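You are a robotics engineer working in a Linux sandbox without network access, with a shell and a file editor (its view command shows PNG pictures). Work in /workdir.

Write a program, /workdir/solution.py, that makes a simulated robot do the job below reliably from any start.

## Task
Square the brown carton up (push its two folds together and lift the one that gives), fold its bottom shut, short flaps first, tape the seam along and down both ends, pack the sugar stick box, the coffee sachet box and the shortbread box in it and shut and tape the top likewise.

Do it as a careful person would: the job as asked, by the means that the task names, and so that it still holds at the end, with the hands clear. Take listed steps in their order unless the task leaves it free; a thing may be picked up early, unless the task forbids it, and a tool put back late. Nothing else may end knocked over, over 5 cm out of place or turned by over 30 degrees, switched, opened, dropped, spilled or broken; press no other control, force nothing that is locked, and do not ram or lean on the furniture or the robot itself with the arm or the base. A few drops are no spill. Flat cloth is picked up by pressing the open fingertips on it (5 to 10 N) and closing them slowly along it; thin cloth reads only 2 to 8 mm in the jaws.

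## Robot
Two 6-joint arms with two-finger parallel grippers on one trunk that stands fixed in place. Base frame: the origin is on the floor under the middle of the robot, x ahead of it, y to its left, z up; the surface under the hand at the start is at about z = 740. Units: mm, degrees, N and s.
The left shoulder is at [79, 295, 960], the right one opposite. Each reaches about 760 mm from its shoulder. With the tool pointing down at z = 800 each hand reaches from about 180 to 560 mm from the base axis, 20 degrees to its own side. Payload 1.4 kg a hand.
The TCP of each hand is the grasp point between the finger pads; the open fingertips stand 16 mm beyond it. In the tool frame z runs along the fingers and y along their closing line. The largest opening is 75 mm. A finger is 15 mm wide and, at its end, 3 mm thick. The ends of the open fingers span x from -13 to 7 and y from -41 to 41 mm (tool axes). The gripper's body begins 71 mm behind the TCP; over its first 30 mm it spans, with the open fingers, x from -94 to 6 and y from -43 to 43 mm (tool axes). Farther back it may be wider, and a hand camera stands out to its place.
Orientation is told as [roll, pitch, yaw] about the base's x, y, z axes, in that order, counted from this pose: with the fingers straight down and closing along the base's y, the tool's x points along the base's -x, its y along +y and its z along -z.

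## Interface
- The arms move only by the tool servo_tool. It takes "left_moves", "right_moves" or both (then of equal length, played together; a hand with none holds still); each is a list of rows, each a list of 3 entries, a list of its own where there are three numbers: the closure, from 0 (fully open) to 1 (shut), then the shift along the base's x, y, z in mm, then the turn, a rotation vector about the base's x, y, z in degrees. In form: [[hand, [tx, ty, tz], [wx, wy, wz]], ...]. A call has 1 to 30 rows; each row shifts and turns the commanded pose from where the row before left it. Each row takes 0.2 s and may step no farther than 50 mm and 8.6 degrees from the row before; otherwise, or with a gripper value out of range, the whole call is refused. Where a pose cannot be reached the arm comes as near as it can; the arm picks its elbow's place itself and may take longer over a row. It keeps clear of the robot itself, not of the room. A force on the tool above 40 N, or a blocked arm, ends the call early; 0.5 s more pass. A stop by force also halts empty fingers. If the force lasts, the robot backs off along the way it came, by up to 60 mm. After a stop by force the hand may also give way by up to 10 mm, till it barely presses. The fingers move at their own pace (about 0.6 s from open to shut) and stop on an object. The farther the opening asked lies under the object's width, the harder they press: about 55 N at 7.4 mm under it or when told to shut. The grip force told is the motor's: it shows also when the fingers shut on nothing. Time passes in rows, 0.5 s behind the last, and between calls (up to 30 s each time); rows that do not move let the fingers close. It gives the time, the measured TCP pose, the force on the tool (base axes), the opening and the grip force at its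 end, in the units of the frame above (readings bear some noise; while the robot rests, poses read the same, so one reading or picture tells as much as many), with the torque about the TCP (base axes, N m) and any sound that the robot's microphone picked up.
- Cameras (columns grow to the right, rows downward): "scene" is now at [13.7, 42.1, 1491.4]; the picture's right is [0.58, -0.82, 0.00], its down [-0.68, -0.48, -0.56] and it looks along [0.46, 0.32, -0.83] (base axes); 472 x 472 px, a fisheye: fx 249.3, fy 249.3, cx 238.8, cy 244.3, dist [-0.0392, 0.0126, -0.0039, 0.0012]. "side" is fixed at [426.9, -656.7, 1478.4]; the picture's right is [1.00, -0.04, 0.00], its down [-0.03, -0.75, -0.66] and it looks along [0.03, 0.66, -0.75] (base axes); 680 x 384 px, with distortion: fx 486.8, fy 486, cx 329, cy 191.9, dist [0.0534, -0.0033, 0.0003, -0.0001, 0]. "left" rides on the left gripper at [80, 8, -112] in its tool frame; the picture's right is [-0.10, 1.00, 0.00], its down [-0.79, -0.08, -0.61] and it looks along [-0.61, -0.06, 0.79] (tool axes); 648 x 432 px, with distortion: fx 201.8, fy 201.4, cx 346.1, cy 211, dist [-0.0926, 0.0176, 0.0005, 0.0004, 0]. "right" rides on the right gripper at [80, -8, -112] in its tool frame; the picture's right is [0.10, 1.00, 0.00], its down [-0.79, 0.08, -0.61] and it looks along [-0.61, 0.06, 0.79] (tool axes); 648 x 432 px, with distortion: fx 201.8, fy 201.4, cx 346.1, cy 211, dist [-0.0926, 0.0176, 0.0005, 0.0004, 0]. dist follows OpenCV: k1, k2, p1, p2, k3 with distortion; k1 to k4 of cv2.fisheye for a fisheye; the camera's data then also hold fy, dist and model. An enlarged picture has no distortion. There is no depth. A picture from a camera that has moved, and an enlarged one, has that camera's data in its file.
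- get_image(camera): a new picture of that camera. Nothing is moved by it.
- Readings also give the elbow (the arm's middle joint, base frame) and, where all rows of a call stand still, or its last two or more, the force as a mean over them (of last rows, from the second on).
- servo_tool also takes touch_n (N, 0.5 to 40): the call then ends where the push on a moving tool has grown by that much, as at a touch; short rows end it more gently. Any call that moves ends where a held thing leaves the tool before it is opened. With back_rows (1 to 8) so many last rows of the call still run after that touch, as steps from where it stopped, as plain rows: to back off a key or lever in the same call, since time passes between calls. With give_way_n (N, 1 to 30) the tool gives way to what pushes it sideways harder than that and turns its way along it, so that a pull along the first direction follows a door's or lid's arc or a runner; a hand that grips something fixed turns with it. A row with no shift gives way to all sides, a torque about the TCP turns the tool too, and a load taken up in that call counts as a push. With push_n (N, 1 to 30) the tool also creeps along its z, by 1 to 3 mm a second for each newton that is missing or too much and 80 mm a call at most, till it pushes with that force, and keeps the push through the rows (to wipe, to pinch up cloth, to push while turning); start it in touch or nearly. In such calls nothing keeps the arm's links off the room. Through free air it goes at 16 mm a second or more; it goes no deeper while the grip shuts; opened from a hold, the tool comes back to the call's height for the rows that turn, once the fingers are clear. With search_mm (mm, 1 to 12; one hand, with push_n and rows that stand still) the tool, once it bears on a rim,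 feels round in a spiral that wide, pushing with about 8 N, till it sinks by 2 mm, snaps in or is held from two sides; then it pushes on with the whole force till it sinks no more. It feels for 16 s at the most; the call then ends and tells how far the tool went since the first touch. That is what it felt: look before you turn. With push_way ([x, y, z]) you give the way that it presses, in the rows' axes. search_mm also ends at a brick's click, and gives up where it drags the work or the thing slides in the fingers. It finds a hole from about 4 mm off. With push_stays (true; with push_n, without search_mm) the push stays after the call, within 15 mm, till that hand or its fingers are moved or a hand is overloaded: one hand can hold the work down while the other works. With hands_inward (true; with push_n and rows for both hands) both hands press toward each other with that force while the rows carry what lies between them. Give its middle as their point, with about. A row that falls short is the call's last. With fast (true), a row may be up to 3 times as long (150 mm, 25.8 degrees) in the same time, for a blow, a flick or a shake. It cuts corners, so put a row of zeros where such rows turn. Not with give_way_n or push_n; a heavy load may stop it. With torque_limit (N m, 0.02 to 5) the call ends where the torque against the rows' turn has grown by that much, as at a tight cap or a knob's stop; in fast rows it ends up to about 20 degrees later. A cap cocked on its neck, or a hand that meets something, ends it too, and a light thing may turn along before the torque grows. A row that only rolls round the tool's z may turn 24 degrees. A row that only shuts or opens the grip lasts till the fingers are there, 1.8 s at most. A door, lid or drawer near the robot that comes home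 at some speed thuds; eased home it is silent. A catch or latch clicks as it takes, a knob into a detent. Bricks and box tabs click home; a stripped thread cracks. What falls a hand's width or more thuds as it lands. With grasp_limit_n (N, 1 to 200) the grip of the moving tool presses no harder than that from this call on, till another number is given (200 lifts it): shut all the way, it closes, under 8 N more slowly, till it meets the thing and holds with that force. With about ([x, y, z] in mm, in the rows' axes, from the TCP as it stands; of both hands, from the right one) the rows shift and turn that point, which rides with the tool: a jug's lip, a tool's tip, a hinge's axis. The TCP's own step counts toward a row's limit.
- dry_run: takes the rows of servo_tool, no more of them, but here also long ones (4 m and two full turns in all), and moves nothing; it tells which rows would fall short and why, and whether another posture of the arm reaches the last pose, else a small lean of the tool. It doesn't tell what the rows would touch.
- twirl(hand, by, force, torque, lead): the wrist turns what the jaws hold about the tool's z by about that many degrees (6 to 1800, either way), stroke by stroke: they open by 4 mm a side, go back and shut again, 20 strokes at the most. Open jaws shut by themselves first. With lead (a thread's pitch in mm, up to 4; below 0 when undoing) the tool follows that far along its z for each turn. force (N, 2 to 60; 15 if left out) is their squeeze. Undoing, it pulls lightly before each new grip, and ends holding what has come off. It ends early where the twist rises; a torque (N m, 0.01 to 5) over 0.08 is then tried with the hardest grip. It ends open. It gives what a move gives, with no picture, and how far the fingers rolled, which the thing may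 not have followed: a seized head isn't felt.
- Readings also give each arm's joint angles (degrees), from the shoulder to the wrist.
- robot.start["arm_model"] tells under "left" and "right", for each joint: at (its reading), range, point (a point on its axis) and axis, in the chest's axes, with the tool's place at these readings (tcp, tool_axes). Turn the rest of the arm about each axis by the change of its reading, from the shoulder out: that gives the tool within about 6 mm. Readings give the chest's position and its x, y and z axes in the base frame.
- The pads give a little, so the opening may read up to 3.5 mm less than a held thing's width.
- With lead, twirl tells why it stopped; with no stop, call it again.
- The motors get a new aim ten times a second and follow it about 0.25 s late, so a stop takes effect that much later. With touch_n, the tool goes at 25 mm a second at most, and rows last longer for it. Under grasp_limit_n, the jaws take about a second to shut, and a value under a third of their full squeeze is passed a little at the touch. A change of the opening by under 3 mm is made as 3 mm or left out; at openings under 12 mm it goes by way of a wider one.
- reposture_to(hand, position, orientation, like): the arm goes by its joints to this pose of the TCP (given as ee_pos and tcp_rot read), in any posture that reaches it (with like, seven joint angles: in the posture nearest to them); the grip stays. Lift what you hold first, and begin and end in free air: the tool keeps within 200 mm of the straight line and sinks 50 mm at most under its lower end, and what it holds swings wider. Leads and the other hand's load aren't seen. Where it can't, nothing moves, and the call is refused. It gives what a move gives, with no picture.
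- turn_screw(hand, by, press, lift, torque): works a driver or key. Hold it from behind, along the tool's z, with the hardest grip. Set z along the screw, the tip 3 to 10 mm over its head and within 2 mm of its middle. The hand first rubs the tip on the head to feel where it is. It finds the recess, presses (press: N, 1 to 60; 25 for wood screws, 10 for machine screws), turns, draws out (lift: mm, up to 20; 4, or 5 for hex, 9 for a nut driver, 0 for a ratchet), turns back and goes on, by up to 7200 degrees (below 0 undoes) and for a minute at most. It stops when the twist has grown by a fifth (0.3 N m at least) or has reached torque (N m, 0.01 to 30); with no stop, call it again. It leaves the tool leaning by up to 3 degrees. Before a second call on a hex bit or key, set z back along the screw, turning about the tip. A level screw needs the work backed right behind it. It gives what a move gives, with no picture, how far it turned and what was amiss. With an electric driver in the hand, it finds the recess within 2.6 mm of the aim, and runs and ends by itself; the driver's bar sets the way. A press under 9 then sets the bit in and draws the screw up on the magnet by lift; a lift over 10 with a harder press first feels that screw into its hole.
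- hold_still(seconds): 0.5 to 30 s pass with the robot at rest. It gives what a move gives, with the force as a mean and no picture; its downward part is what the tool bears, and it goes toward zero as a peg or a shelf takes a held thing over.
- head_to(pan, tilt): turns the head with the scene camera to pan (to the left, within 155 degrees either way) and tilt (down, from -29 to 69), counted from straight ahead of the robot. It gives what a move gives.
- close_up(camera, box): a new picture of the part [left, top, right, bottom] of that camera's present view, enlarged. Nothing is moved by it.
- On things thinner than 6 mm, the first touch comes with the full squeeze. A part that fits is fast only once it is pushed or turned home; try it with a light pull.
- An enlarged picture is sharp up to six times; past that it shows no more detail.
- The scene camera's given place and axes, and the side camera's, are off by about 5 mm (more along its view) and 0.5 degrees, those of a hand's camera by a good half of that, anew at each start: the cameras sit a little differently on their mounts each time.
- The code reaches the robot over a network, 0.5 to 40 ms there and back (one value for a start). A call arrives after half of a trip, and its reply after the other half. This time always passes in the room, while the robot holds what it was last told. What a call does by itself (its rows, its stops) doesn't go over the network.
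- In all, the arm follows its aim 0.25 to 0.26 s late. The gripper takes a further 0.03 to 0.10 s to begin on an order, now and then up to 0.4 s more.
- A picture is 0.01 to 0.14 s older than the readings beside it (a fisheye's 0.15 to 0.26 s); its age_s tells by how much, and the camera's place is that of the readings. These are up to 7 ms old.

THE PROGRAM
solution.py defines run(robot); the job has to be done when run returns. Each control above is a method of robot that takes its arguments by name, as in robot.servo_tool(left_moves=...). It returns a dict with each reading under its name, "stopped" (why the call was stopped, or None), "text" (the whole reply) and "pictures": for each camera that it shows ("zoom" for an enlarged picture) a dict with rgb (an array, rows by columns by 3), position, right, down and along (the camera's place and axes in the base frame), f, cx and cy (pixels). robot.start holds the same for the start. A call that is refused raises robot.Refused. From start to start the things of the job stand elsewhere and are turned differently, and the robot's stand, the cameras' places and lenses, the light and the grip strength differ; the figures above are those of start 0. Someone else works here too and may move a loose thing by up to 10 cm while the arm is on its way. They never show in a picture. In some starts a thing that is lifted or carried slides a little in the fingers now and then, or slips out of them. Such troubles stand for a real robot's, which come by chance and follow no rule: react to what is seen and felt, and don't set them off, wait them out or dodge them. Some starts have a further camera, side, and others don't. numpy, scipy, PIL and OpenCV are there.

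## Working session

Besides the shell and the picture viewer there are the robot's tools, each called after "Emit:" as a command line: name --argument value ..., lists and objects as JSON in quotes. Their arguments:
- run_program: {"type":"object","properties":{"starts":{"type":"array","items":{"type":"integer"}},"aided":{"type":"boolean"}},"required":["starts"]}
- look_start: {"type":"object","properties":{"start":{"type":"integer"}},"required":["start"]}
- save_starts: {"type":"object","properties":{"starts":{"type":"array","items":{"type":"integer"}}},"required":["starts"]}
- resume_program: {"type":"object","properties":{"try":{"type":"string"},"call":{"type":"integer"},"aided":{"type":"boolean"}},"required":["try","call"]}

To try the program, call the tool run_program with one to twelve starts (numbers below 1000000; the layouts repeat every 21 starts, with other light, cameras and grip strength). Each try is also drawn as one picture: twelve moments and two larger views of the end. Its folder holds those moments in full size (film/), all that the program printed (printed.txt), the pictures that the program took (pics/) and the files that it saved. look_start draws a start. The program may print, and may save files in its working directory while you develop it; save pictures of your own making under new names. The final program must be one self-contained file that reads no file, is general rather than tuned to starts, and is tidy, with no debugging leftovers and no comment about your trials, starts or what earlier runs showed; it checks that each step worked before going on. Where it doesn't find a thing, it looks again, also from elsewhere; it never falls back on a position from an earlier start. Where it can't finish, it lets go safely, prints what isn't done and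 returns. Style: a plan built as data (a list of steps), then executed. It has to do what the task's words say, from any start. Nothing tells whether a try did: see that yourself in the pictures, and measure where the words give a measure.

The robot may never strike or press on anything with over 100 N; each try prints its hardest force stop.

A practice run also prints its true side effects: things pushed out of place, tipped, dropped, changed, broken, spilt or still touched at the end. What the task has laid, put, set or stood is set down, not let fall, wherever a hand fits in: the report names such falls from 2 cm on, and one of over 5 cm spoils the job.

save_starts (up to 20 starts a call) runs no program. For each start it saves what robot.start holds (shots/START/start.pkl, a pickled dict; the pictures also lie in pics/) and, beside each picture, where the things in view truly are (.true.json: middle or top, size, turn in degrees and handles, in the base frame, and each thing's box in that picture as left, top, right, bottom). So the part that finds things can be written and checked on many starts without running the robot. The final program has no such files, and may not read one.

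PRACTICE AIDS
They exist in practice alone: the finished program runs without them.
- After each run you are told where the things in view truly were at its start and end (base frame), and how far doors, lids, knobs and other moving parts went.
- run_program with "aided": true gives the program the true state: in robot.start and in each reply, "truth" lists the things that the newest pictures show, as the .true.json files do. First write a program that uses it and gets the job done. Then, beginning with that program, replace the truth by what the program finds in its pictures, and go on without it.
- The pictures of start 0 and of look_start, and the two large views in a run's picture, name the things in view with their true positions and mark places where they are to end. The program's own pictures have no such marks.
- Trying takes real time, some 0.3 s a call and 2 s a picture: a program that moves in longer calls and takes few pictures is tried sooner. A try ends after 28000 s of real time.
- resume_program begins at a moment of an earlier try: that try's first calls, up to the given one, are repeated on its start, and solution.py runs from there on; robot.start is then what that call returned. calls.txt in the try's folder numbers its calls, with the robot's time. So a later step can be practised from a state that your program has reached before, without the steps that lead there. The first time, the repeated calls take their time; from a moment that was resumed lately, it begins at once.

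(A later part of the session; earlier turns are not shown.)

```bash
cd /workdir && cat lab.py && cat srch.py && cat geo.py
```

```text
import warnings; warnings.simplefilter('ignore')
from bot import *
from srch import ori,touch,rate,best
from geo import carton,check
def A(y): return np.array([np.cos(np.radians(y)),np.sin(np.radians(y)),0])
def yaw(a): return np.degrees(np.arctan2(a[1],a[0]))
def cs(d): return np.cos(np.radians(d)),np.sin(np.radians(d))
def lerp(x,xs,ys): return [np.interp(x,xs,y) for y in np.array(ys,float).T]
class Lab(Bot):
    def show(s,*a): pass
    def pose3(s):
        g=lambda k:np.array(s.T[k]['centre']); a=unit(g('right wall')-g('left wall')); n=g('back wall')-g('brown carton'); n=unit(n-a*(n@a))
        return (g('right wall')+g('left wall')+g('back wall')+g('brown carton'))/4,np.c_[a,np.cross(n,a),n]
    def st(s,tag):
        C,B=s.pose3(); fl=' '.join(''.join(w[0] for w in k.split()[:-1])+('W' if 'wall' in k else '')+'='+str(round(t['now']))+('' if t['n']==s.n else '?') for k,t in sorted(s.T.items()) if 'now' in t and abs(t['now'])>1.5 and k not in ('back wall','right wall'))
        print(s.n,tag,C.round(),'yaw %.0f'%yaw(B[:,0]),'az %.0f tz %.0f'%(np.degrees(np.arcsin(B[2,0])),np.degrees(np.arcsin(B[2,1]))),fl,*[f'e{h[0]}{(s.pose(h)[0]-s.cmd[h][0]).round()}' for h in H])
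def sq(h,C,a,half,mu,tau,sg=1):
    t=np.cross(Z,a); n=a*(1 if h=='left' else -1); x=np.radians(mu); m=-Z*np.cos(x)+t*np.sin(x); k=np.radians(tau)
    R=frame(n*np.cos(k)+m*np.sin(k),x=m*sg); return at(C-n*half,R),R
def turn(b,c1,y1,zs,d=-1,mu0=45,tau=20,RR=None,F=8):
    C0,B=b.pose3(); y0=yaw(B[:,0]); a=A(y0)
    def P(k,f,off=0):
        C=np.r_[C0[:2]*(1-k)+np.array(c1)*k,np.interp(k,np.linspace(0,1,len(zs)+1),[C0[2],*zs])]; y=y0+(y1-y0)*k; a=A(y)
        p,R=sq('left',C,a,123.5+off,mu0+d*90*k,tau); R2=ori(*RR) if RR else ori(min(y+170,85),55,0)
        return (*ff('left',p,R,a*f),0),(*ff('right',at(C+a*(125+off),R2),R2,-a*f),1)
    def go(L,**k): b.go(left=[l for l,r in L],right=[r for l,r in L],**k)
    l,r=P(0,0,45); b.go(left=[(l[0]+Z*60,l[1],0),l],right=[(b.cmd['right'][0]+a*60,),(r[0]+Z*60,r[1],1),r],step=35,turn=8); b.st('beside')
    go([P(0,0,4),P(0,F)],step=8); b.st('squeezed')
    go([P(k,F) for k in np.linspace(0,.5,7)],step=12,turn=4); b.st('half'); 
    go([P(k,F) for k in np.linspace(.5,1,7)],step=12,turn=4); b.st('turned')
    go([P(1,0),P(1,0,40)],step=8); b.st('let go')
def Bof(y,th):
    a=A(y); return rot(a,-th)@np.c_[a,np.cross(Z,a),Z]
def flapturn(b,c1,y1,sg=1,g=45,th0=30,h0=137,u=-20):
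    """lying tube, open flaps toward the robot -> standing with them up"""
    C0,B=b.pose3(); a=B[:,0]*np.sign(B[:,0]@A(-80)); y0=yaw(a); C0[2]=828.5
    def tool(y,th):
        a,t,n=Bof(y,th).T; c,s=cs(g); return frame(t*c+a*s,y=n)
    G=np.array([u,-112,87.]); B0=Bof(y0,0); E=C0-88.5*Z+h0*B0[:,1]
    def tipped(th): B=Bof(y0,th); return E+B@([0,-h0,88.5]+G)
    R=tool(y0,th0); p=tipped(0)
    b.go(left=[(p-R[:,2]*70+Z*80,R,0),(p-R[:,2]*70,R,0)],step=40,turn=8); b.st('before')
    b.go(left=(p-R[:,1]*20,R,0),step=15); b.st('in')
    b.go(left=[(tipped(th)+Z*(th0-th)*.8,R,0) for th in np.linspace(0,th0,4)],step=15); b.st('hooked')
    b.go(left=[(None,None,.5),(None,None,1)]); b.st('shut'); print(b.r['left_grip_width'])
    Ca=tipped(th0)-Bof(y0,th0)@G; W=[]
    for k in np.linspace(0,1,9)[1:]:
        th=th0+(90-th0)*k; B=Bof(y0+(y1-y0)*k,th); c,s=cs(th); C=Ca*(1-k)+np.r_[c1,0]*k; C[2]=740+h0*s+88.5*c+25*min(1,k*4)
        W.append((C+B@G,tool(y0+(y1-y0)*k,th),1))
    b.go(left=W[:4],step=20,turn=4); b.st('half')
    b.go(left=W[4:],step=20,turn=4); b.st('turned')
    p,R,_=W[-1]; b.go(left=(p-Z*27,R,1),step=8); b.st('down')
    b.go(left=[(None,None,.6),(None,None,.6),(p-Z*27-R[:,2]*70,R,.6)],step=15); b.st('free')
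def stand(c,y,fl,zc=877):
    B=Bof(y,90); return carton(np.r_[c,zc]-B[:,2]*88.5,B,90,fl)
def frame2(b):
    C,B=b.pose3(); y=yaw(B[:,0]*np.sign(B[:,0]@A(-70))); a=A(y); return C,y,a,np.cross(Z,a)
def flapcmd(h,hinge,w,f,r,R,F,off=0,g=1):
    co,si=cs(f); d=Z*co+w*si; m=-w*co+Z*si
    return (*ff(h,touch(h,hinge+r*d+(2+off)*m,-m,R,75*(1-g)),R,-m*F*72/r),g)
def shorts(b,fmax,hold=0,f1=0):
    C,y,a,n=frame2(b); fs=(0,30,60,90,120,150)
    def P(f,F,off=0):
        r,tl,tr=lerp(f,fs,[(50,68,60),(56,55,47),(60,42,37),(60,30,28),(60,22,20),(72,18,20)])
        return flapcmd('left',C-118*a+47*Z,a,f,r,ori(y,tl,0),F,off,0),flapcmd('right',C+118*a+47*Z,-a,f,r,ori(76,tr,0),F,off)
    def go(L,**k): b.go(left=[l for l,r in L],right=[r for l,r in L],**k)
    l,r=P(f1,0,28); go([((l[0]+Z*25-a*20,l[1],0),(b.cmd['right'][0]+a*90-n*30,b.cmd['right'][1],1)),((l[0]+Z*25-a*20,l[1],0),(r[0]+a*30-Z*10-n*30,r[1],1)),(l,r)],step=35,turn=8); b.st('beside')
    go([P(f1,0,5),P(f1+5,1.5)],step=10); b.st('5'); go([P(f1+15,4)],step=10); b.st('15')
    for f0 in range(60,fmax,30): go([P(f0-10,4.5),P(f0,4.5)],step=10); b.st(f0)
    go([P(fmax-10,4.5),P(fmax,4.5)],step=10); b.st(fmax)
    if hold: b.call('hold_still',seconds=hold)
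    go([P(f,0,4) for f in (*np.linspace(fmax,70,4),50)]+[P(30,0,30)],step=12); b.st('released')
def longs(b,hold=0):
    C,y,a,n=frame2(b)
    def P(f,F,off=0):
        r=np.interp(f,(0,30,60,90),(62,62,58,50))
        return flapcmd('left',C+86*n+51*Z,-n,f,r,ori(y-22,55,-45),F,off),flapcmd('right',C-86*n+51*Z,n,f,r,ori(y+90,50,0),F,off)
    def go(L,**k): b.go(left=[l for l,r in L],right=[r for l,r in L],**k)
    l,r=P(0,0,35); go([((l[0]+Z*50-a*60,l[1],1),(r[0]+a*160-n*10,r[1],1)),((l[0]+Z*40,l[1],1),(r[0],r[1],1)),(l,r)],step=35,turn=8); b.st('beside')
    go([P(0,0,5),P(15,5)],step=10); b.st('15')
    for f0 in (30,60,90): go([P(f0-15,6),P(f0,6)],step=10); b.st(f0)
    if hold: b.call('hold_still',seconds=hold)
    go([P(f,0,4) for f in (80,60,45)]+[P(30,0,30)],step=12); b.st('released')
def grippose(hinge,w,e,g,f,r=62):
    co,si=cs(f); d=Z*co+w*si; c,s=cs(g); R=frame(-d*c+e*s,x=-e*c-d*s); return hinge+r*d,R
def prebend(b,sg,fmax=50,h='right',g=30):
    C,y,a,n=frame2(b); Hh=C+sg*121*a+47*Z
    P=lambda f:grippose(Hh,-sg*a,n,g,f)
    p,R=P(0); b.go(**{h:[(p-R[:,2]*60,R,.3),(p,R,.3)]},step=35,turn=8); b.go(**{h:[(p,R,.7),(p,R,1)]}); b.st('gripped')
    b.go(**{h:[(*P(f),1) for f in np.linspace(0,fmax,6)]},turn=5); b.st('bent')
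    p,R=P(fmax); b.call('hold_still',seconds=3); p2,R2=P(fmax*.6)
    b.go(**{h:[(p2,R2,1),(p2,R2,.6),(p2,R2,.6),(p2-R2[:,2]*60,R2,.6)]},turn=8); b.st('left it')
def wedge(a,pitch,lean,yw=0):
    n=np.cross(Z,a)
    return rot(a,pitch)@rot(n,lean)@rot(Z,yw)@frame(-Z,x=a)
def base(C,a,u,g,f=0,r=62):
    n=np.cross(Z,a); co,si=cs(f); d=Z*co-n*si; c,s=cs(g)
    return C+86*n+51*Z+r*d+u*a, frame(-d*c+a*s,y=n*co+Z*si)
OUT=np.array([[x,y,z] for z in np.linspace(16,-40,29) for k in [(16-z)/81] for x in (-8-86*k,7-k) for y in (-3-6*k,3+6*k)])
def press(h,hinge,w,f,r,R,F,off=0,g=1):
    """shut fingers against a flap folded f degrees, tip r from its hinge"""
    co,si=cs(f); d=Z*co+w*si; m=-w*co+Z*si
    p=at(hinge+r*d,R); P=p+OUT@R.T-hinge; on=P@d<86
    p=p+m*(3.5+off-(P[on]@m).min()); i=np.argmin(P[on]@m); rr=(P[on]@d)[i]
    return (*ff(h,p,R,-m*F*72/rr,o=OUT[on][i]),g)
def shortX(b,sg,C,a,fmax=150,hold=15,back=True,no=0):
    n=np.cross(Z,a); fs=(0,30,60,90,120,150)
    def P(f,F,off=0):
        r,pi,le=lerp(f,fs,[(68,20,24),(66,20,24),(62,14,24),(62,10,24),(64,6,24),(70,0,24)] if sg>0 else [(66,10,30),(64,10,30),(62,10,30),(62,10,28),(64,6,24),(70,0,24)])
        return press('right',C+sg*116.5*a+47*Z+no*n*(1-f/200),-sg*a,f,r,wedge(a,pi,le),F,off)
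    p,R,_=P(0,0,25); R2=wedge(a,25,35); top=p+Z*50
    b.go(right=[(top,R2,1),(p,R,1)],step=35,turn=8); b.st('beside')
    b.go(right=[P(0,0,4),P(5,1.5),P(15,4.5),P(30,4.5)],step=8); b.st(30)
    for f0 in range(60,fmax,30): b.go(right=[P(f0-20,4.5),P(f0-10,4.5),P(f0,4.5)],step=10); b.st(f0)
    b.go(right=[P(fmax-20,4.5),P(fmax-10,4.5),P(fmax,4.5)],step=10); b.st(fmax)
    if hold: b.call('hold_still',seconds=hold); b.st('held')
    if back: b.go(right=[P(f,0,4) for f in np.linspace(fmax,fmax*.55,5)]+[P(fmax*.5,0,20)],step=12); b.st('released')
def wedgeL(a,pitch,lean,yw=0):
    n=np.cross(Z,a)
    return rot(a,pitch)@rot(n,-lean)@rot(Z,yw)@frame(-Z,x=-a)
def leftshort(C,a,f,F,off=0):
    r,pi,le=lerp(f,(0,30,60,90,120,150),[(62,0,55),(62,0,55),(62,0,45),(62,0,35),(64,0,26),(70,0,24)])
    return press('left',C-116.5*a+47*Z,a,f,r,wedgeL(a,pi,le),F,off)
def rightshort(C,a,f,F,off=0):
    r,pi,le,yw=lerp(f,(0,30,60,90),[(64,20,50,-30),(64,20,50,-30),(62,15,45,-20),(62,15,45,-20)])
    return press('right',C+116.5*a+47*Z-10*np.cross(Z,a),-a,f,r,wedge(a,pi,le,yw),F,off)
def gapLR(L,Rr):
    from scipy.spatial import cKDTree
    from geo import hand
    A_=hand('left',*L[:2]); B_=hand('right',*Rr[:2]); fat=lambda k:16 if k in('wrist','fore') else 0
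    return min((round(cKDTree(P).query(Q)[0].min()-fat(k)-fat(m)),k,m) for k,P in A_.items() for m,Q in B_.items())
def shortR(C,a,sg,f,F,off=0):
    n=np.cross(Z,a)
    r,pi,le,no,yw=lerp(f,(0,30,60,90,120,150),[(66,35,28,48,-28),(64,32,28,48,-25),(62,28,28,42,-20),(62,18,28,25,-15),(64,9,24,10,-10),(70,2,24,0,-5)] if sg>0 else [(66,20,26,-10,0),(64,16,28,-10,0),(62,10,28,-10,0),(62,3,30,-10,0),(64,2,24,-10,0),(70,2,24,-8,0)])
    return press('right',C+sg*116.5*a+47*Z+no*n,-sg*a,f,r,wedge(a,pi,le,yw),F,off)
def rbase(C,a,u,g,f=0,r=62):
    n=np.cross(Z,a); co,si=cs(f); d=Z*co-n*si; c,s=cs(g)
    return C+86*n+51*Z+r*d+u*a, frame(-d*c-a*s,y=-(n*co+Z*si))
def shortL(C,a,f,F,off=0):
    n=np.cross(Z,a)
    r,pi,le,no,yw=lerp(f,(0,30,60,90,120,150),[(64,20,45,20,15),(64,20,45,20,15),(62,15,38,20,10),(62,10,30,15,5),(64,5,24,5,0),(70,2,24,0,0)])
    return press('left',C-116.5*a+47*Z+no*n,a,f,r,wedgeL(a,pi,le,yw),F,off)
def frontL(C,a,f,F,off=0):
    n=np.cross(Z,a); r,tl=lerp(f,(0,30,60,90),[(66,50),(64,50),(60,45),(55,38)])
    return press('left',C-82.5*n+51*Z-55*a,n,f,r,ori(yaw(n)-25,tl,0),F,off)
def backR(C,a,f,F,off=0):
    n=np.cross(Z,a); r,tl=lerp(f,(0,30,60,90),[(66,35),(64,35),(60,32),(55,28)])
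    return press('right',C+82.5*n+51*Z+60*a,-n,f,r,ori(yaw(n)+15,tl,0),F,off)
def holdL(T,a,u,F,off=0,lean=50):
    R=wedgeL(a,0,lean); return (*ff('left',at(T+u*a+Z*(5+off),R),R,-Z*F),0)
GP=np.array([-45,-19,0.]); ROL=np.array([141.5,-50.5,0.]); RGO=rot(Y,-15)@frame(-Z,x=X); RGN=rot(Y,-40)@frame(-Z,x=-X)
def gunR(s,psi):
    c,si=cs(psi); u=-Z*c-s*si; v=-s*c+Z*si
    return np.c_[u,v,np.cross(u,v)]
def gunff(p,R,F=(0,0,0),RG=RGO):
    G=R@RG.T; W=4*Z; M=np.cross(G@(np.array([30,0,-3])-GP)/1000,W)+np.cross(G@(ROL-GP)/1000,F)
    return (*ff('right',p,R,W+F,(0,0,0),M),1)
def gunat(P,s,psi,F=(0,0,0)):
    G=gunR(s,psi); return gunff(P+G@(GP-ROL),G@RGO,np.asarray(F,float))
def roller(b):
    p,R=b.pose('right'); G=R@RGO.T; return p+G@(ROL-GP),G
def lgrip(C,a,side,u,g,f=0,r=62):
    n=np.cross(Z,a); co,si=cs(f); d=Z*co-side*n*si; c,s=cs(g)
    return C+side*85*n+51*Z+r*d+u*a, frame(-d*c+a*s,y=n*co+side*Z*si)
def frontR(C,a,f,F,off=0):
    n=np.cross(Z,a)
    return press('right',C-82.5*n+51*Z+60*a,n,f,56,ori(yaw(n)+25,42,0),F,off)
def backL(C,a,f,F,off=0,u=-75):
    n=np.cross(Z,a); co,si=cs(f); r=np.interp(f,(30,90),(60,44)); R=wedgeL(a,0,52); m=n*co+Z*si
    Q=C+82.5*n+51*Z+u*a+r*(Z*co-n*si)+m*(6+off)
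    return (*ff('left',at(Q,R,(0,38,14)),R,-m*F*72/r),0)
def gunlook(b,tag='',cams=('scene',),half=45):
    P,G=roller(b); T,a=b.nomT; n=np.cross(Z,a)
    for c in cams:
        b.pic(c); b.zoom(c,P,half)
    t=b.T.get('red tape gun',{}); b.st(f"{tag} roller(u,n,z)={np.array([(P-T)@a,(P-T)@n,(P-T)[2]])} psi={np.degrees(np.arctan2(G[:,0]@a,-G[2,0])):.0f} F{b.F('right')}")
    print('    ',[(k,{q:v for q,v in t.items() if q not in('handles','name','size','box')}) for k,t in b.T.items() if 'tape' in k and t['n']>=b.n-2])
def guncloud():
    an=np.linspace(0,2*np.pi,20,endpoint=False); P=[]
    for w in (-29,0,29):
        P+=[[37+53*np.cos(a),9.5+53*np.sin(a),w] for a in an]+[[141.5+12*np.cos(a),-50.5+12*np.sin(a),w] for a in an[::3]]
        P+=[[u,-19+v,w*.4] for u in np.linspace(-153,-22,6) for v in (-15,15)]+[[u,v,w] for u,v in ((129,-25),(100,-50),(70,-50),(100,0),(115,-15))]
    return np.array(P)-GP
GUNC=guncloud()
def gunpts(p,R): return p+GUNC@(R@RGO.T).T
def heard(b): return ' '.join(l for l in b.r['text'].split('\n') if 'heard' in l)
def ffmax(h,p,R,d,emax=88,Fmax=22):
    e=np.linalg.norm(ff(h,p,R,d*10)[0]-p)/10; return ff(h,p,R,d*min(Fmax,emax/e))
def jpath(h,A_,B_,g,N=8):
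    qa,qb=ik(h,*A_[:2]),ik(h,*B_[:2]); return [(*fk(h,qa+(qb-qa)*k),g) for k in np.linspace(0,1,N+1)[1:]]
def zcen(th,lift=0):
    B=Bof(0,th); P=np.array([[0,t,n] for t in (-54,137) for n in (-88.5,88.5)]); return 740-(P@B.T)[:,2].min()+lift
def quarter(b,c0,y0,c1,y1,th0,F=8,t=10):
    def P(k,f,off=0,dz=0):
        th=th0+90*k; y=y0+(y1-y0)*k; a=A(y); C=np.r_[np.array(c0)*(1-k)+np.array(c1)*k,zcen(th,25*np.sin(np.pi*k)**.5+dz)]+t*Bof(y,th)[:,1]
        p,R=sq('left',C,a,124.5+off,45-90*k,20); R2=ori(70,60,45)
        return (*ff('left',p,R,a*f),0),(*ff('right',at(C+a*(126+off),R2),R2,-a*f),1)
    def go(L,**k): b.go(left=[l for l,r in L],right=[r for l,r in L],**k)
    l,r=P(0,0,45); go([((l[0]+Z*40,l[1],0),(r[0]+Z*40+A(y0)*30,r[1],1)),(l,r)],step=30,turn=8); b.st('beside')
    go([P(0,0,4),P(0,F)],step=8); b.st('squeezed')
    go([P(k,F) for k in np.linspace(0,.5,7)],step=12,turn=4); b.st('half')
    go([P(k,F) for k in np.linspace(.5,.999,7)]+[P(.999,F,0,-8)],step=12,turn=4); b.st('turned')
    go([P(.999,0,0,-4),P(.999,0,45)],step=8); b.st('let go')
def flip(b,c0,y0,c1,y1,F=8,t=50,no=-20):
    RL=lambda y:ori(-62,50,-20); RR=ori(70,55,45)
    def P(c,y,z,f,off=0):
        a=A(y); C=np.r_[c,z]; R=RL(y)
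        return (*ff('left',at(C-a*(125+off),R),R,a*f+Z*f/12),1),(*ff('right',at(C+a*(126+off),RR),RR,-a*f+Z*f/12),1)
    def go(L,**k): b.go(left=[l for l,r in L],right=[r for l,r in L],**k)
    n0=np.cross(Z,A(y0))[:2]; n1=np.cross(Z,A(y1))[:2]; p0=np.array(c0)+no*n0; p1=np.array(c1)-no*n1; z0=877-t; z1=794+t
    l,r=P(p0,y0,z0,0,40); go([((l[0]+Z*60,l[1],1),(r[0]+Z*60+A(y0)*30,r[1],1)),(l,r)],step=30,turn=8); b.st('beside')
    go([P(p0,y0,z0,0,4),P(p0,y0,z0,F)],step=8); b.st('squeezed')
    pm=p1-n1*70
    go([P(p0,y0,z0+40,F)],step=6); b.st('40')
    go([P(p0,y0,910,F)],step=6); b.st('up')
    go([P(p0+(pm-p0)*k,y0+(y1-y0)*k,910,F) for k in (.25,.5,.75,1)],step=12); b.st('over')
    go([P(pm,y1,885,F),P(pm+n1*35,y1,872,F)],step=6); b.st('touch')
    go([P(p1,y1,z1-8,F)],step=6); b.st('down')
    go([P(p1,y1,z1,0),P(p1,y1,z1+10,0,40)],step=8); b.st('let go')
def tipover(b,c0,y,F=10,t=15,no=-50):
    RL=ori(y-42,62,30); RR=ori(y+112,60,75); a=A(y); n=np.cross(Z,a)
    def P(fw,z,f,off=0):
        C=np.r_[c0,z]+n*(no+fw)
        return (*ff('left',touch('left',C-a*(123+off),a,RL),RL,a*f+Z*f/15),1),(*ff('right',touch('right',C+a*(124+off),-a,RR),RR,-a*f+Z*f/15),1)
    def go(L,**k): b.go(left=[l for l,r in L],right=[r for l,r in L],**k)
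    z0=877-t; z1=828.5-no
    go([P(0,z0+60,0,55),P(0,z0,0,35)],step=30,turn=8); b.st('beside')
    go([P(0,z0,0,4),P(0,z0,F)],step=8); b.st('squeezed')
    go([P(5,915,F),P(15,940,F),P(25,940,F),P(35,925,F),P(60,z1-3,F)],step=6); b.st('down')
    go([P(60,z1,0),P(60,z1+10,0,40)],step=8); b.st('let go')
def drag(b,h,name,goal,F=5):
    t=b.T[name]; c=np.array(t['centre']); L,W,Hh=t['size']; e=A(t['yaw']); J=np.array([60,300*-SGN[h],0]); e*=np.sign(e@(J-c)); Q=c+e*(L/2-25)+Z*Hh/2; G=np.r_[goal,Q[2]]
    def P(q,f,dz=0):
        r=np.linalg.norm((q-J)[:2]); R=ori(yaw(q-J),np.interp(r,(350,450,600,720),(25,35,55,72)),55)
        return (*ff(h,touch(h,q+Z*dz,-Z,R),R,-Z*f+unit(G-Q)*f*.4*(q is not Q)),1)
    b.go(**{h:[P(Q,0,80),P(Q,0,10)]},step=35,turn=8); b.go(**{h:[P(Q,F)]},step=8)
    b.go(**{h:[P(Q+(G-Q)*k,F) for k in (.1,.4,.7,1)]},step=15); b.go(**{h:[P(G,0),P(G,0,80)]},step=20)
    print('dragged',c,t['yaw'],'->',b.T[name]['centre'],b.T[name]['yaw'])
def pack(b,name,no,z0,uc=40):
    t=b.T[name]; c=np.array(t['centre']); L,W,Hh=t['size']; e=A(t['yaw']); e*=np.sign(e@(np.array([60,300,0])-c)); off=35
    R=frame(-Z,x=e); p=c+e*off; p[2]=740+Hh-4
    b.go(left=[(p+Z*110,R,0),(p+Z*40,R,0)],step=35,turn=8); b.go(left=(p,R,0),step=12); b.go(left=(p,R,1),grasp_limit_n=25); print('width',b.r['left_grip_width'])
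    C,y,a,n=frame2(b); R2=frame(-Z,x=-a); g=1-(W+8)/75
    q=lambda u,nn,z:np.r_[C[:2],0]+u*a+nn*n+Z*(z+Hh-4)
    b.go(left=[(p+Z*100,R,1),(q(-190,0,945),R2,1),eased('left',q(-65,0,945),R2,1)],step=25,turn=8); b.st('over'); print('   ',b.T[name]['centre'],b.T[name]['tilt'])
    b.go(left=[(q(-50,0,900),R2,1),(q(uc-off,0,850),R2,1),(q(uc-off,no,z0+25),R2,1)],step=12); b.st('in')
    b.go(left=(q(uc-off,no,z0-2),R2,1),step=6); b.st('down')
    b.go(left=[(None,None,g),(None,None,g),(q(uc-off,no,z0+30),R2,g),(q(uc-off,0,850),R2,g),(q(-50,0,900),R2,g),eased('left',q(-65,0,935),R2,g),(q(-190,0,935),R2,0)],step=15); b.st('out')
    C,y,a,n=frame2(b); d=np.array(b.T[name]['centre'])-C; print('   ',name,'u,n,z',round(d@a),round(d@n),b.T[name]['centre'][2],'yaw',round(b.T[name]['yaw']-y),b.T[name]['tilt'],b.T[name]['n']==b.n)
def eased(h,p,R,g,m=6):
    ax=np.cross(p-[60,-300*SGN[h],0],Z)
    for d in range(0,50,2):
        if margin(h,p,rot(ax,d)@R)>m: break
    return p,rot(ax,d)@R,g
from geo import *
from bot import at,rv
def ori(hd,tl,ro): return rot(Z,hd)@rot(Y,-tl)@R0@rot(Z,ro)
_H={}
def cloud(h,w):
    if (h,w) not in _H:
        P=hand(h,np.array([5000.,0,0]),np.eye(3),w); P={k:v-[5000,0,0] for k,v in P.items()}
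        tip=np.r_[P['f+tip'],P['f-tip']]; rest=np.concatenate([v for k,v in P.items() if 'tip' not in k])
        _H[h,w]=tip,rest,np.clip((16-rest[:,2])/90,.15,1)
    return _H[h,w]
def sd(P,world):
    out=np.full(len(P),1e3)
    for c,R,h in world.values():
        d=abs((P-c)@R)-h; out=np.minimum(out,np.linalg.norm(np.maximum(d,0),axis=1)+np.minimum(d.max(1),0))
    return out
def armpts(h,p,R):
    sh,el,w5,W=fk(h,ik(h,p,R),True)[2]
    return np.array([p+R@[-44,0,-115],p+R@[0,0,-30],p+R@[88,0,-122],W,w5,*[w5+(el-w5)*k for k in (.25,.5,.75,1)],(sh+el)/2]),np.array([55,30,22,45,45,40,40,40,45,45])
def rate(h,p,R,w,world,other=None,cap=25):
    m=margin(h,p,R)
    if m<0: return m-30
    m=min(m,body(h,p,R))
    if m<0: return m-20
    tip,rest,k=cloud(h,w); world={**TABLE,**world}
    m=min(m,(sd(p+rest@R.T,world)/k).min()); A,r=armpts(h,p,R); m=min(m,(sd(A[3:],world)-r[3:]).min())
    if other is not None:
        B,r2=armpts('left' if h=='right' else 'right',*other); m=min(m,(np.linalg.norm(A[:,None]-B,axis=2)-r[:,None]-r2).min())
    return min(m,cap)
def touch(h,Q,n,R,w=0):
    """tip centre over Q, backed off along -n till the tip only touches"""
    tip=cloud(h,w)[0]; p=at(Q,R,(0,0,13)); return p-n*((p+tip[tip[:,2]>9]@R.T-Q)@n).max()
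def best(h,items,hds,tls,ros,w=0,other=None,pen=.12):
    """items: list of (Q,n,world) -> smooth orientation path"""
    G=[(a,b,c) for a in hds for b in tls for c in ros]; Rs=np.array([ori(*g) for g in G])
    D=np.degrees(np.arccos(np.clip((np.einsum('aij,bij->ab',Rs,Rs)-1)/2,-1,1)))
    S=np.array([[rate(h,touch(h,Q,n,R,w),R,w,W,other) for R in Rs] for Q,n,W in items]); C=np.exp(-np.clip(S,-40,40)/6)*30
    acc=C[0]; bk=[]
    for c in C[1:]:
        M=acc[:,None]+(D*pen)**2; bk.append(M.argmin(0)); acc=M.min(0)+c
    i=[acc.argmin()]
    for b in bk[::-1]: i.append(b[i[-1]])
    i=i[::-1]; return [(G[j],round(S[k,j])) for k,j in enumerate(i)]
from kin import *
import cv2
def _seg(a,b,n): return np.linspace(a,b,n)
def hand(h,p,R,w=0.):
    """dict part -> points (base frame)"""
    s=SGN[h]; P={}
    for nm,sg in (('f+',1),('f-',-1)):
        pts=[]
        for z in np.linspace(16,-65,15):
            k=(16-z)/81; x0,x1=-8-86*k,7-k; th=3+22*k
            for x in np.linspace(x0,x1,7): pts.append([x,sg*w/2,z])
            for x,tt in ((x0,3+6*k),(x1,3+6*k),(x0*.7+x1*.3,th),(x0*.3+x1*.7,th)): pts.append([x,sg*(w/2+tt),z])
        pts=np.array(pts); P[nm+'tip']=pts[pts[:,2]>9]; P[nm]=pts[pts[:,2]<=9]
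    P['rail']=np.array([[x,y,z] for x in np.linspace(-94,6,6) for y in np.linspace(-43,43,5) for z in (-71,-101)])
    an=np.linspace(0,2*np.pi,12,endpoint=False)
    P['body']=np.array([[-44+30*np.cos(a),30*np.sin(a),z] for a in an for z in (-115,-135,-155)])
    P['cam']=np.r_[[[88+x,-8*s+y,-122+z] for x in (-13,13) for y in (-13,13) for z in (-13,13)],_seg([-14,0,-138],[75,-8*s,-125],6)]
    P={k:p+v@R.T for k,v in P.items()}
    if margin(h,p,R)>-15:
        sh,el,w5,W=fk(h,ik(h,p,R),True)[2]
        S=np.array([[x,y,z] for x in (-1,0,1) for y in (-1,0,1) for z in (-1,0,1) if x or y or z]); S=S/np.linalg.norm(S,axis=1)[:,None]
        P['wrist']=np.r_[W+42*S,w5+42*S,(W+w5)/2+42*S]; P['fore']=np.concatenate([w5+(el-w5)*k+35*S for k in (.2,.4,.6,.8,1)])
    return P
def box(c,R,size): return (np.asarray(c,float),np.asarray(R,float),np.asarray(size,float)/2)
def carton(c,B,al=90,fl={}):
    """c: centre of front wall's outer face; B columns a,t,n (n from front wall into tube); fl: lb,rb,fb,bb,lt,.. degrees"""
    a,t,n=B.T; x=np.radians(al); d=a*np.cos(x)+n*np.sin(x); e=n*np.cos(x)-a*np.sin(x); o=c+n*3.5; out={}
    W={'f':(o,a,-n,240,51),'b':(o+170*d,a,n,240,51),'l':(o-120*a+85*d,d,e,170,47),'r':(o+120*a+85*d,d,-e,170,47)}
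    for k,(m,u,nn,L,hh) in W.items():
        out[k+'W']=box(m+nn*1.75,np.c_[u,t,nn],(L,101 if hh>50 else 94,3.5))
        for q,sg in (('b',-1),('t',1)):
            f=np.radians(fl.get(k+q,0)); v=sg*t*np.cos(f)-nn*np.sin(f); w=nn*np.cos(f)+sg*t*np.sin(f)
            out[k+q]=box(m+sg*t*hh+v*43+w*1.75,np.c_[u,v,w],(L-6,86,3.5))
    return out
def sdist(P,bx):
    c,R,h=bx; d=abs((P-c)@R)-h
    return (np.linalg.norm(np.maximum(d,0),axis=1)+np.minimum(d.max(1),0)).min()
TABLE={'table':box([600,0,700],np.eye(3),(760,1600,80))}
def near(H,world,lim=8):
    out=[(round(sdist(P,bx)),k,n) for k,P in H.items() for n,bx in world.items()]
    return ' '.join(f'{k}/{n}:{d}' for d,k,n in sorted(out) if d<lim)
def handgap(A,Bb):
    from scipy.spatial import cKDTree
    return cKDTree(np.concatenate(list(A.values()))).query(np.concatenate(list(Bb.values())))[0].min()
def check(tag,world,lim=8,**hs):
    Hs={h:hand(h,*v) for h,v in hs.items()}
    print(tag,*[f'| {h[0]} m{margin(h,*hs[h][:2]):.0f} b{body(h,*hs[h][:2]):.0f} '+near(H,{**TABLE,**world},lim) for h,H in Hs.items()],f'| gap {handgap(*Hs.values()):.0f}' if len(Hs)>1 else '')
    return Hs
def draw(frames,path='v/a.png',sc=.55):
    ims=[]
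    for world,Hs in frames:
        col=[]
        for (u,v,o) in ((-Y,X,(-500,150)),(-Y,Z,(-500,700)),(X,Z,(50,700))):
            im=np.full((int(560*sc),int(1000*sc),3),255,np.uint8); f=lambda P:np.c_[(P@u-o[0])*sc,im.shape[0]-(P@v-o[1])*sc].astype(np.int32)
            for n,(c,R,h) in world.items():
                C=np.array([c+R@(h*[x,y,z]) for x in (-1,1) for y in (-1,1) for z in (-1,1)]); cv2.polylines(im,[cv2.convexHull(f(C))],True,(30,90,160),1)
            for h,H in Hs.items():
                for k,P in H.items():
                    if k!='fore': cv2.polylines(im,[cv2.convexHull(f(P))],True,(200,0,0) if h=='left' else (0,130,0),1)
            if v is Z: cv2.line(im,(0,int(im.shape[0]-40*sc)),(im.shape[1],int(im.shape[0]-40*sc)),(0,0,0))
            col.append(im)
        ims.append(np.hstack(col))
    cv2.imwrite(path,np.vstack(ims))
```

```bash
cd /workdir && for f in v/erect025.py runs/026_start1/solution.py runs/032_start1/solution.py runs/037_start1/solution.py runs/040_start1/solution.py; do echo "=== $f"; cat $f; done; ls runs | tail -5
```

```text
=== v/erect025.py
import sys,warnings; sys.path.insert(0,'/workdir'); warnings.simplefilter('ignore')
from bot import *
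def run(robot):
    b=Bot(robot); b.call('head_to',pan=-10,tilt=52); b.pic('scene')
    T=b.T['brown carton']; c=np.array(T['centre']); c[2]=740; y=np.radians(T['yaw']); a=np.array([np.cos(y),np.sin(y),0]); t=np.cross(Z,a)
    RL=rot(t,-32)@rot(a,0)@frame(-Z,y=-a); RR=rot(t,-4)@frame(-Z,y=-a)
    print(RL[:,2],RR[:,2])
    oL=(0,-3,16); oR=(0,5,6)
    Lf=c-a*120; Rf=c+a*290
    pl=at(Lf+Z*3.2,RL,oL); pr=at(Rf+Z*12,RR,oR)
    b.go(left=[(pl-a*12+Z*120,RL,1),(pl-a*12+Z*12,)],right=[(pr+a*15+Z*120,RR,1),(pr+a*15+Z*12,)],step=40,turn=8)
    b.go(left=ff('left',pl-a*12,RL,-Z*4),right=(pr+a*15,),step=8)
    b.go(left=ff('left',pl+a*4,RL,-Z*3+a*3),step=8); b.angles()
    b.go(left=ff('left',pl+a*4,RL,-Z*14+a*3),step=8); b.angles()
    pl=b.pose('left')[0]
    for f,dz in ((5,0),(12,10),(16,12),(20,14),(24,16),(28,18),(28,30)):
        b.go(left=ff('left',pl,RL,-Z*14+a*f*.7),right=[ff('right',pr+Z*dz,RR,-a*f,oR),(None,),(None,)],step=10,tag=f'f{f} dz{dz}'); b.angles()
        print('      tilt L',rv(RL,b.pose('left')[1])@t,'R',rv(RR,b.pose('right')[1])@t,'dR',(b.pose('right')[0]-pr)@np.c_[a,t,Z],'dL',(b.pose('left')[0]-pl)@np.c_[a,t,Z])
=== runs/026_start1/solution.py
import sys,warnings; sys.path.insert(0,'/workdir'); warnings.simplefilter('ignore')
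from bot import *
def run(robot):
    b=Bot(robot); b.resume('025_start1',13)
    c=np.array([472,-63,740.]); y=np.radians(-86); a=np.array([np.cos(y),np.sin(y),0]); t=np.cross(Z,a)
    RL=rot(t,-32)@frame(-Z,y=-a); RR=rot(t,-4)@frame(-Z,y=-a)
    oL=(0,-3,16); oR=(0,5,4)
    def P(al,s=170,h=None):
        x=np.radians(al); return (c+a*120+Z*3.5 if h is None else h)+s*(a*np.cos(x)+Z*np.sin(x))
    def st():
        T=b.T['brown carton']; print('     al',b.T['right wall']['now'],b.T['left wall']['now'],T['centre'],T['yaw'],T['tilt'])
    Lf=c-a*120; pl=at(Lf+Z*3.2,RL,oL)
    b.go(left=ff('left',pl,RL,-Z*6+a*3),right=ff('right',at(P(13)+Z*3,RR,oR),RR,-a*5,oR),step=15); st()
    b.go(right=[ff('right',at(P(x)+Z*2,RR,oR),RR,unit(Lf-P(x))*np.interp(x,[13,60,90],[5,4,2]),oR) for x in range(20,91,5)],step=15); st()
    RL2=rot(t,-80)@frame(-Z,y=-a)
    b.go(left=[(at(Lf+Z*10-a*3,RL,oL),RL),(at(Lf+Z*70-a*3,RL,oL),),(at(Lf+Z*70-a*3,RL2,oL),RL2)],step=15); st(); b.pic('side')
    def both(al,push):
        x=np.radians(al); h=Lf+a*240+Z*3.5-a*66/np.tan(x); R=rot(t,-4-max(0,al-90)*.5)@frame(-Z,y=-a)
        return ff('right',at(P(al,h=h)+a*2,R,oR),R,(-a*np.sin(x)+Z*np.cos(x)-Z*.5)*push,oR)
    for goal in (110,125,140):
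        b.go(right=[both(x,2) for x in np.linspace(90,goal,8)],step=15); st()
        if goal==140: b.pic('side')
        b.go(right=[both(x,0) for x in np.linspace(goal,75,10)],step=15); st()
        b.call('hold_still',seconds=2); st()
=== runs/032_start1/solution.py
import sys,warnings; sys.path.insert(0,'/workdir'); warnings.simplefilter('ignore')
from bot import *
def run(robot):
    b=Bot(robot); b.resume('026_start1',15); b.show=lambda *a: None
    c=np.array([474,-65,740.]); y=np.radians(-85); a=np.array([np.cos(y),np.sin(y),0]); t=np.cross(Z,a)
    RL=rot(t,-32)@frame(-Z,y=-a)
    oL=(0,-3,16); oR=np.array([0,6,-2.])
    def st(tag):
        T=b.T['brown carton']; print(b.n,tag,'al',b.T['right wall']['now'],T['centre'],T['yaw'],T['tilt'],'lb',b.T['left bottom flap']['now'],b.T['left bottom flap']['n']==b.n,'eL',b.pose('left')[0]-b.cmd['left'][0],'eR',b.pose('right')[0]-b.cmd['right'][0])
        return T['tilt']<4 and b.T['right wall']['now']>75
    Lf=c-a*120; pl=at(Lf+Z*3.2,RL,oL); C=c+a*123.5+Z*175
    W=[]
    for k in np.linspace(.1,1,10):
        R=rot(a,33*k**.7)@rot(t,-4-41*k)@frame(-Z,y=-a); o=np.array([0,5,4])*(1-k)+oR*k
        W.append(ff('right',at(C,R,o),R,-a*2.5-Z*(2+6*k*k),o))
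    b.go(right=W,step=10); ok=st('pressed'); b.pic('side')
    if not ok: return
    b.go(left=[(pl-a*15+Z*10,RL),(pl-a*50+Z*100,)],step=15)
    if not st('left off'): return
    def L(f):
        T=b.T['brown carton']; y=np.radians(T['yaw']); a=np.array([np.cos(y),np.sin(y),0]); t=np.cross(Z,a); c=np.array([*T['centre'][:2],740.])
        x=np.radians(f); Q=c-a*120-t*47+Z*50+65*(-t*np.cos(x)+a*np.sin(x))+(-a*np.cos(x)-t*np.sin(x))*6
        R=rot(Z,np.interp(f,[-20,0,30,60,90],[-55,-50,-45,-35,-30]))@rot(a,np.interp(f,[0,30,60,90,120],[50,55,60,62,65]))@frame(-Z,y=-a)@rot(Z,80)
        return at(Q,R),R
    p,R=L(-20); b.go(left=[(p+Z*60,R),(p,R)],step=25); st('ready')
    lo=-20
    for goal,back in ((30,-10),(60,0),(95,10)):
        b.go(left=[L(f) for f in np.linspace(lo,goal,8)],step=12)
        if not st(f'fold {goal}'): return
        if goal>90: b.pic('side')
        b.go(left=[L(f) for f in np.linspace(goal,back,8)],step=12); st('  back'); lo=back
        b.call('hold_still',seconds=4); st('  4 s')
    b.go(left=[L(f) for f in np.linspace(lo,125,12)],step=12); st(f'fold 125')
    b.go(left=[L(f) for f in np.linspace(125,20,12)],step=12); st('  back')
    b.call('hold_still',seconds=4); st('  4 s')
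=== runs/037_start1/solution.py
import sys; sys.path.insert(0,'/workdir')
from lab import *
def run(robot):
    b=Lab(robot); b.resume('032_start1',18)
    b.go(left=[(b.cmd['left'][0]+[0,40,80],),([300,350,950],R0)],step=40); b.st('left away')
    C,B=b.pose3(); a=A(yaw(B[:,0])); t=np.cross(Z,a); hinge=C*[1,1,0]+a*120+Z*743.5; o=np.array([0,6,-2.])
    def P(al,down,side):
        c,s=cs(al); R=rot(a,33)@rot(t,-45+max(0,al-90)*.25)@frame(-Z,y=-a)
        return ff('right',at(hinge+170*(a*c+Z*s)+a*3.5*s+Z*2,R,o),R,-a*side*s-Z*down,o)
    lo=90
    for goal in (120,135,150):
        b.go(right=[P(x,8,2.5) for x in np.linspace(lo,goal,10)],step=10); b.st(f'goal {goal}')
        b.call('hold_still',seconds=20); b.st('  held')
        b.go(right=[P(x,np.interp(x,[95,goal],[3,4]),1) for x in np.linspace(goal,95,10)],step=10); b.st('  back')
        if goal==150: break
        b.go(right=[P(x,0,0) for x in np.linspace(95,60,8)],step=10); b.st('  let go')
        b.go(right=[P(x,np.interp(x,[60,90],[2,8]),2) for x in np.linspace(60,90,8)],step=10); b.st('  again')
        C,B=b.pose3(); hinge=np.array(b.T['brown carton']['centre'])*[1,1,0]+a*120+Z*743.5
    p=b.cmd['right'][0]; b.go(right=(p+a*40+Z*50,),step=10); b.st('off')
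    b.call('hold_still',seconds=20); b.st('  free')
=== runs/040_start1/solution.py
import sys; sys.path.insert(0,'/workdir')
from lab import *
def run(robot):
    b=Lab(robot); b.resume('037_start1',34)
    print(b.cmd)
    b.go(right=(np.array([300,-400,1000.]),ori(20,20,0),1),step=40,turn=8)
    b.pic('scene'); b.st('start')
    flapturn(b,(420,-130),-55)
    b.pic('scene'); b.pic('side')
081_start1
082_start1
083_start1
084_start1
085_start1
```

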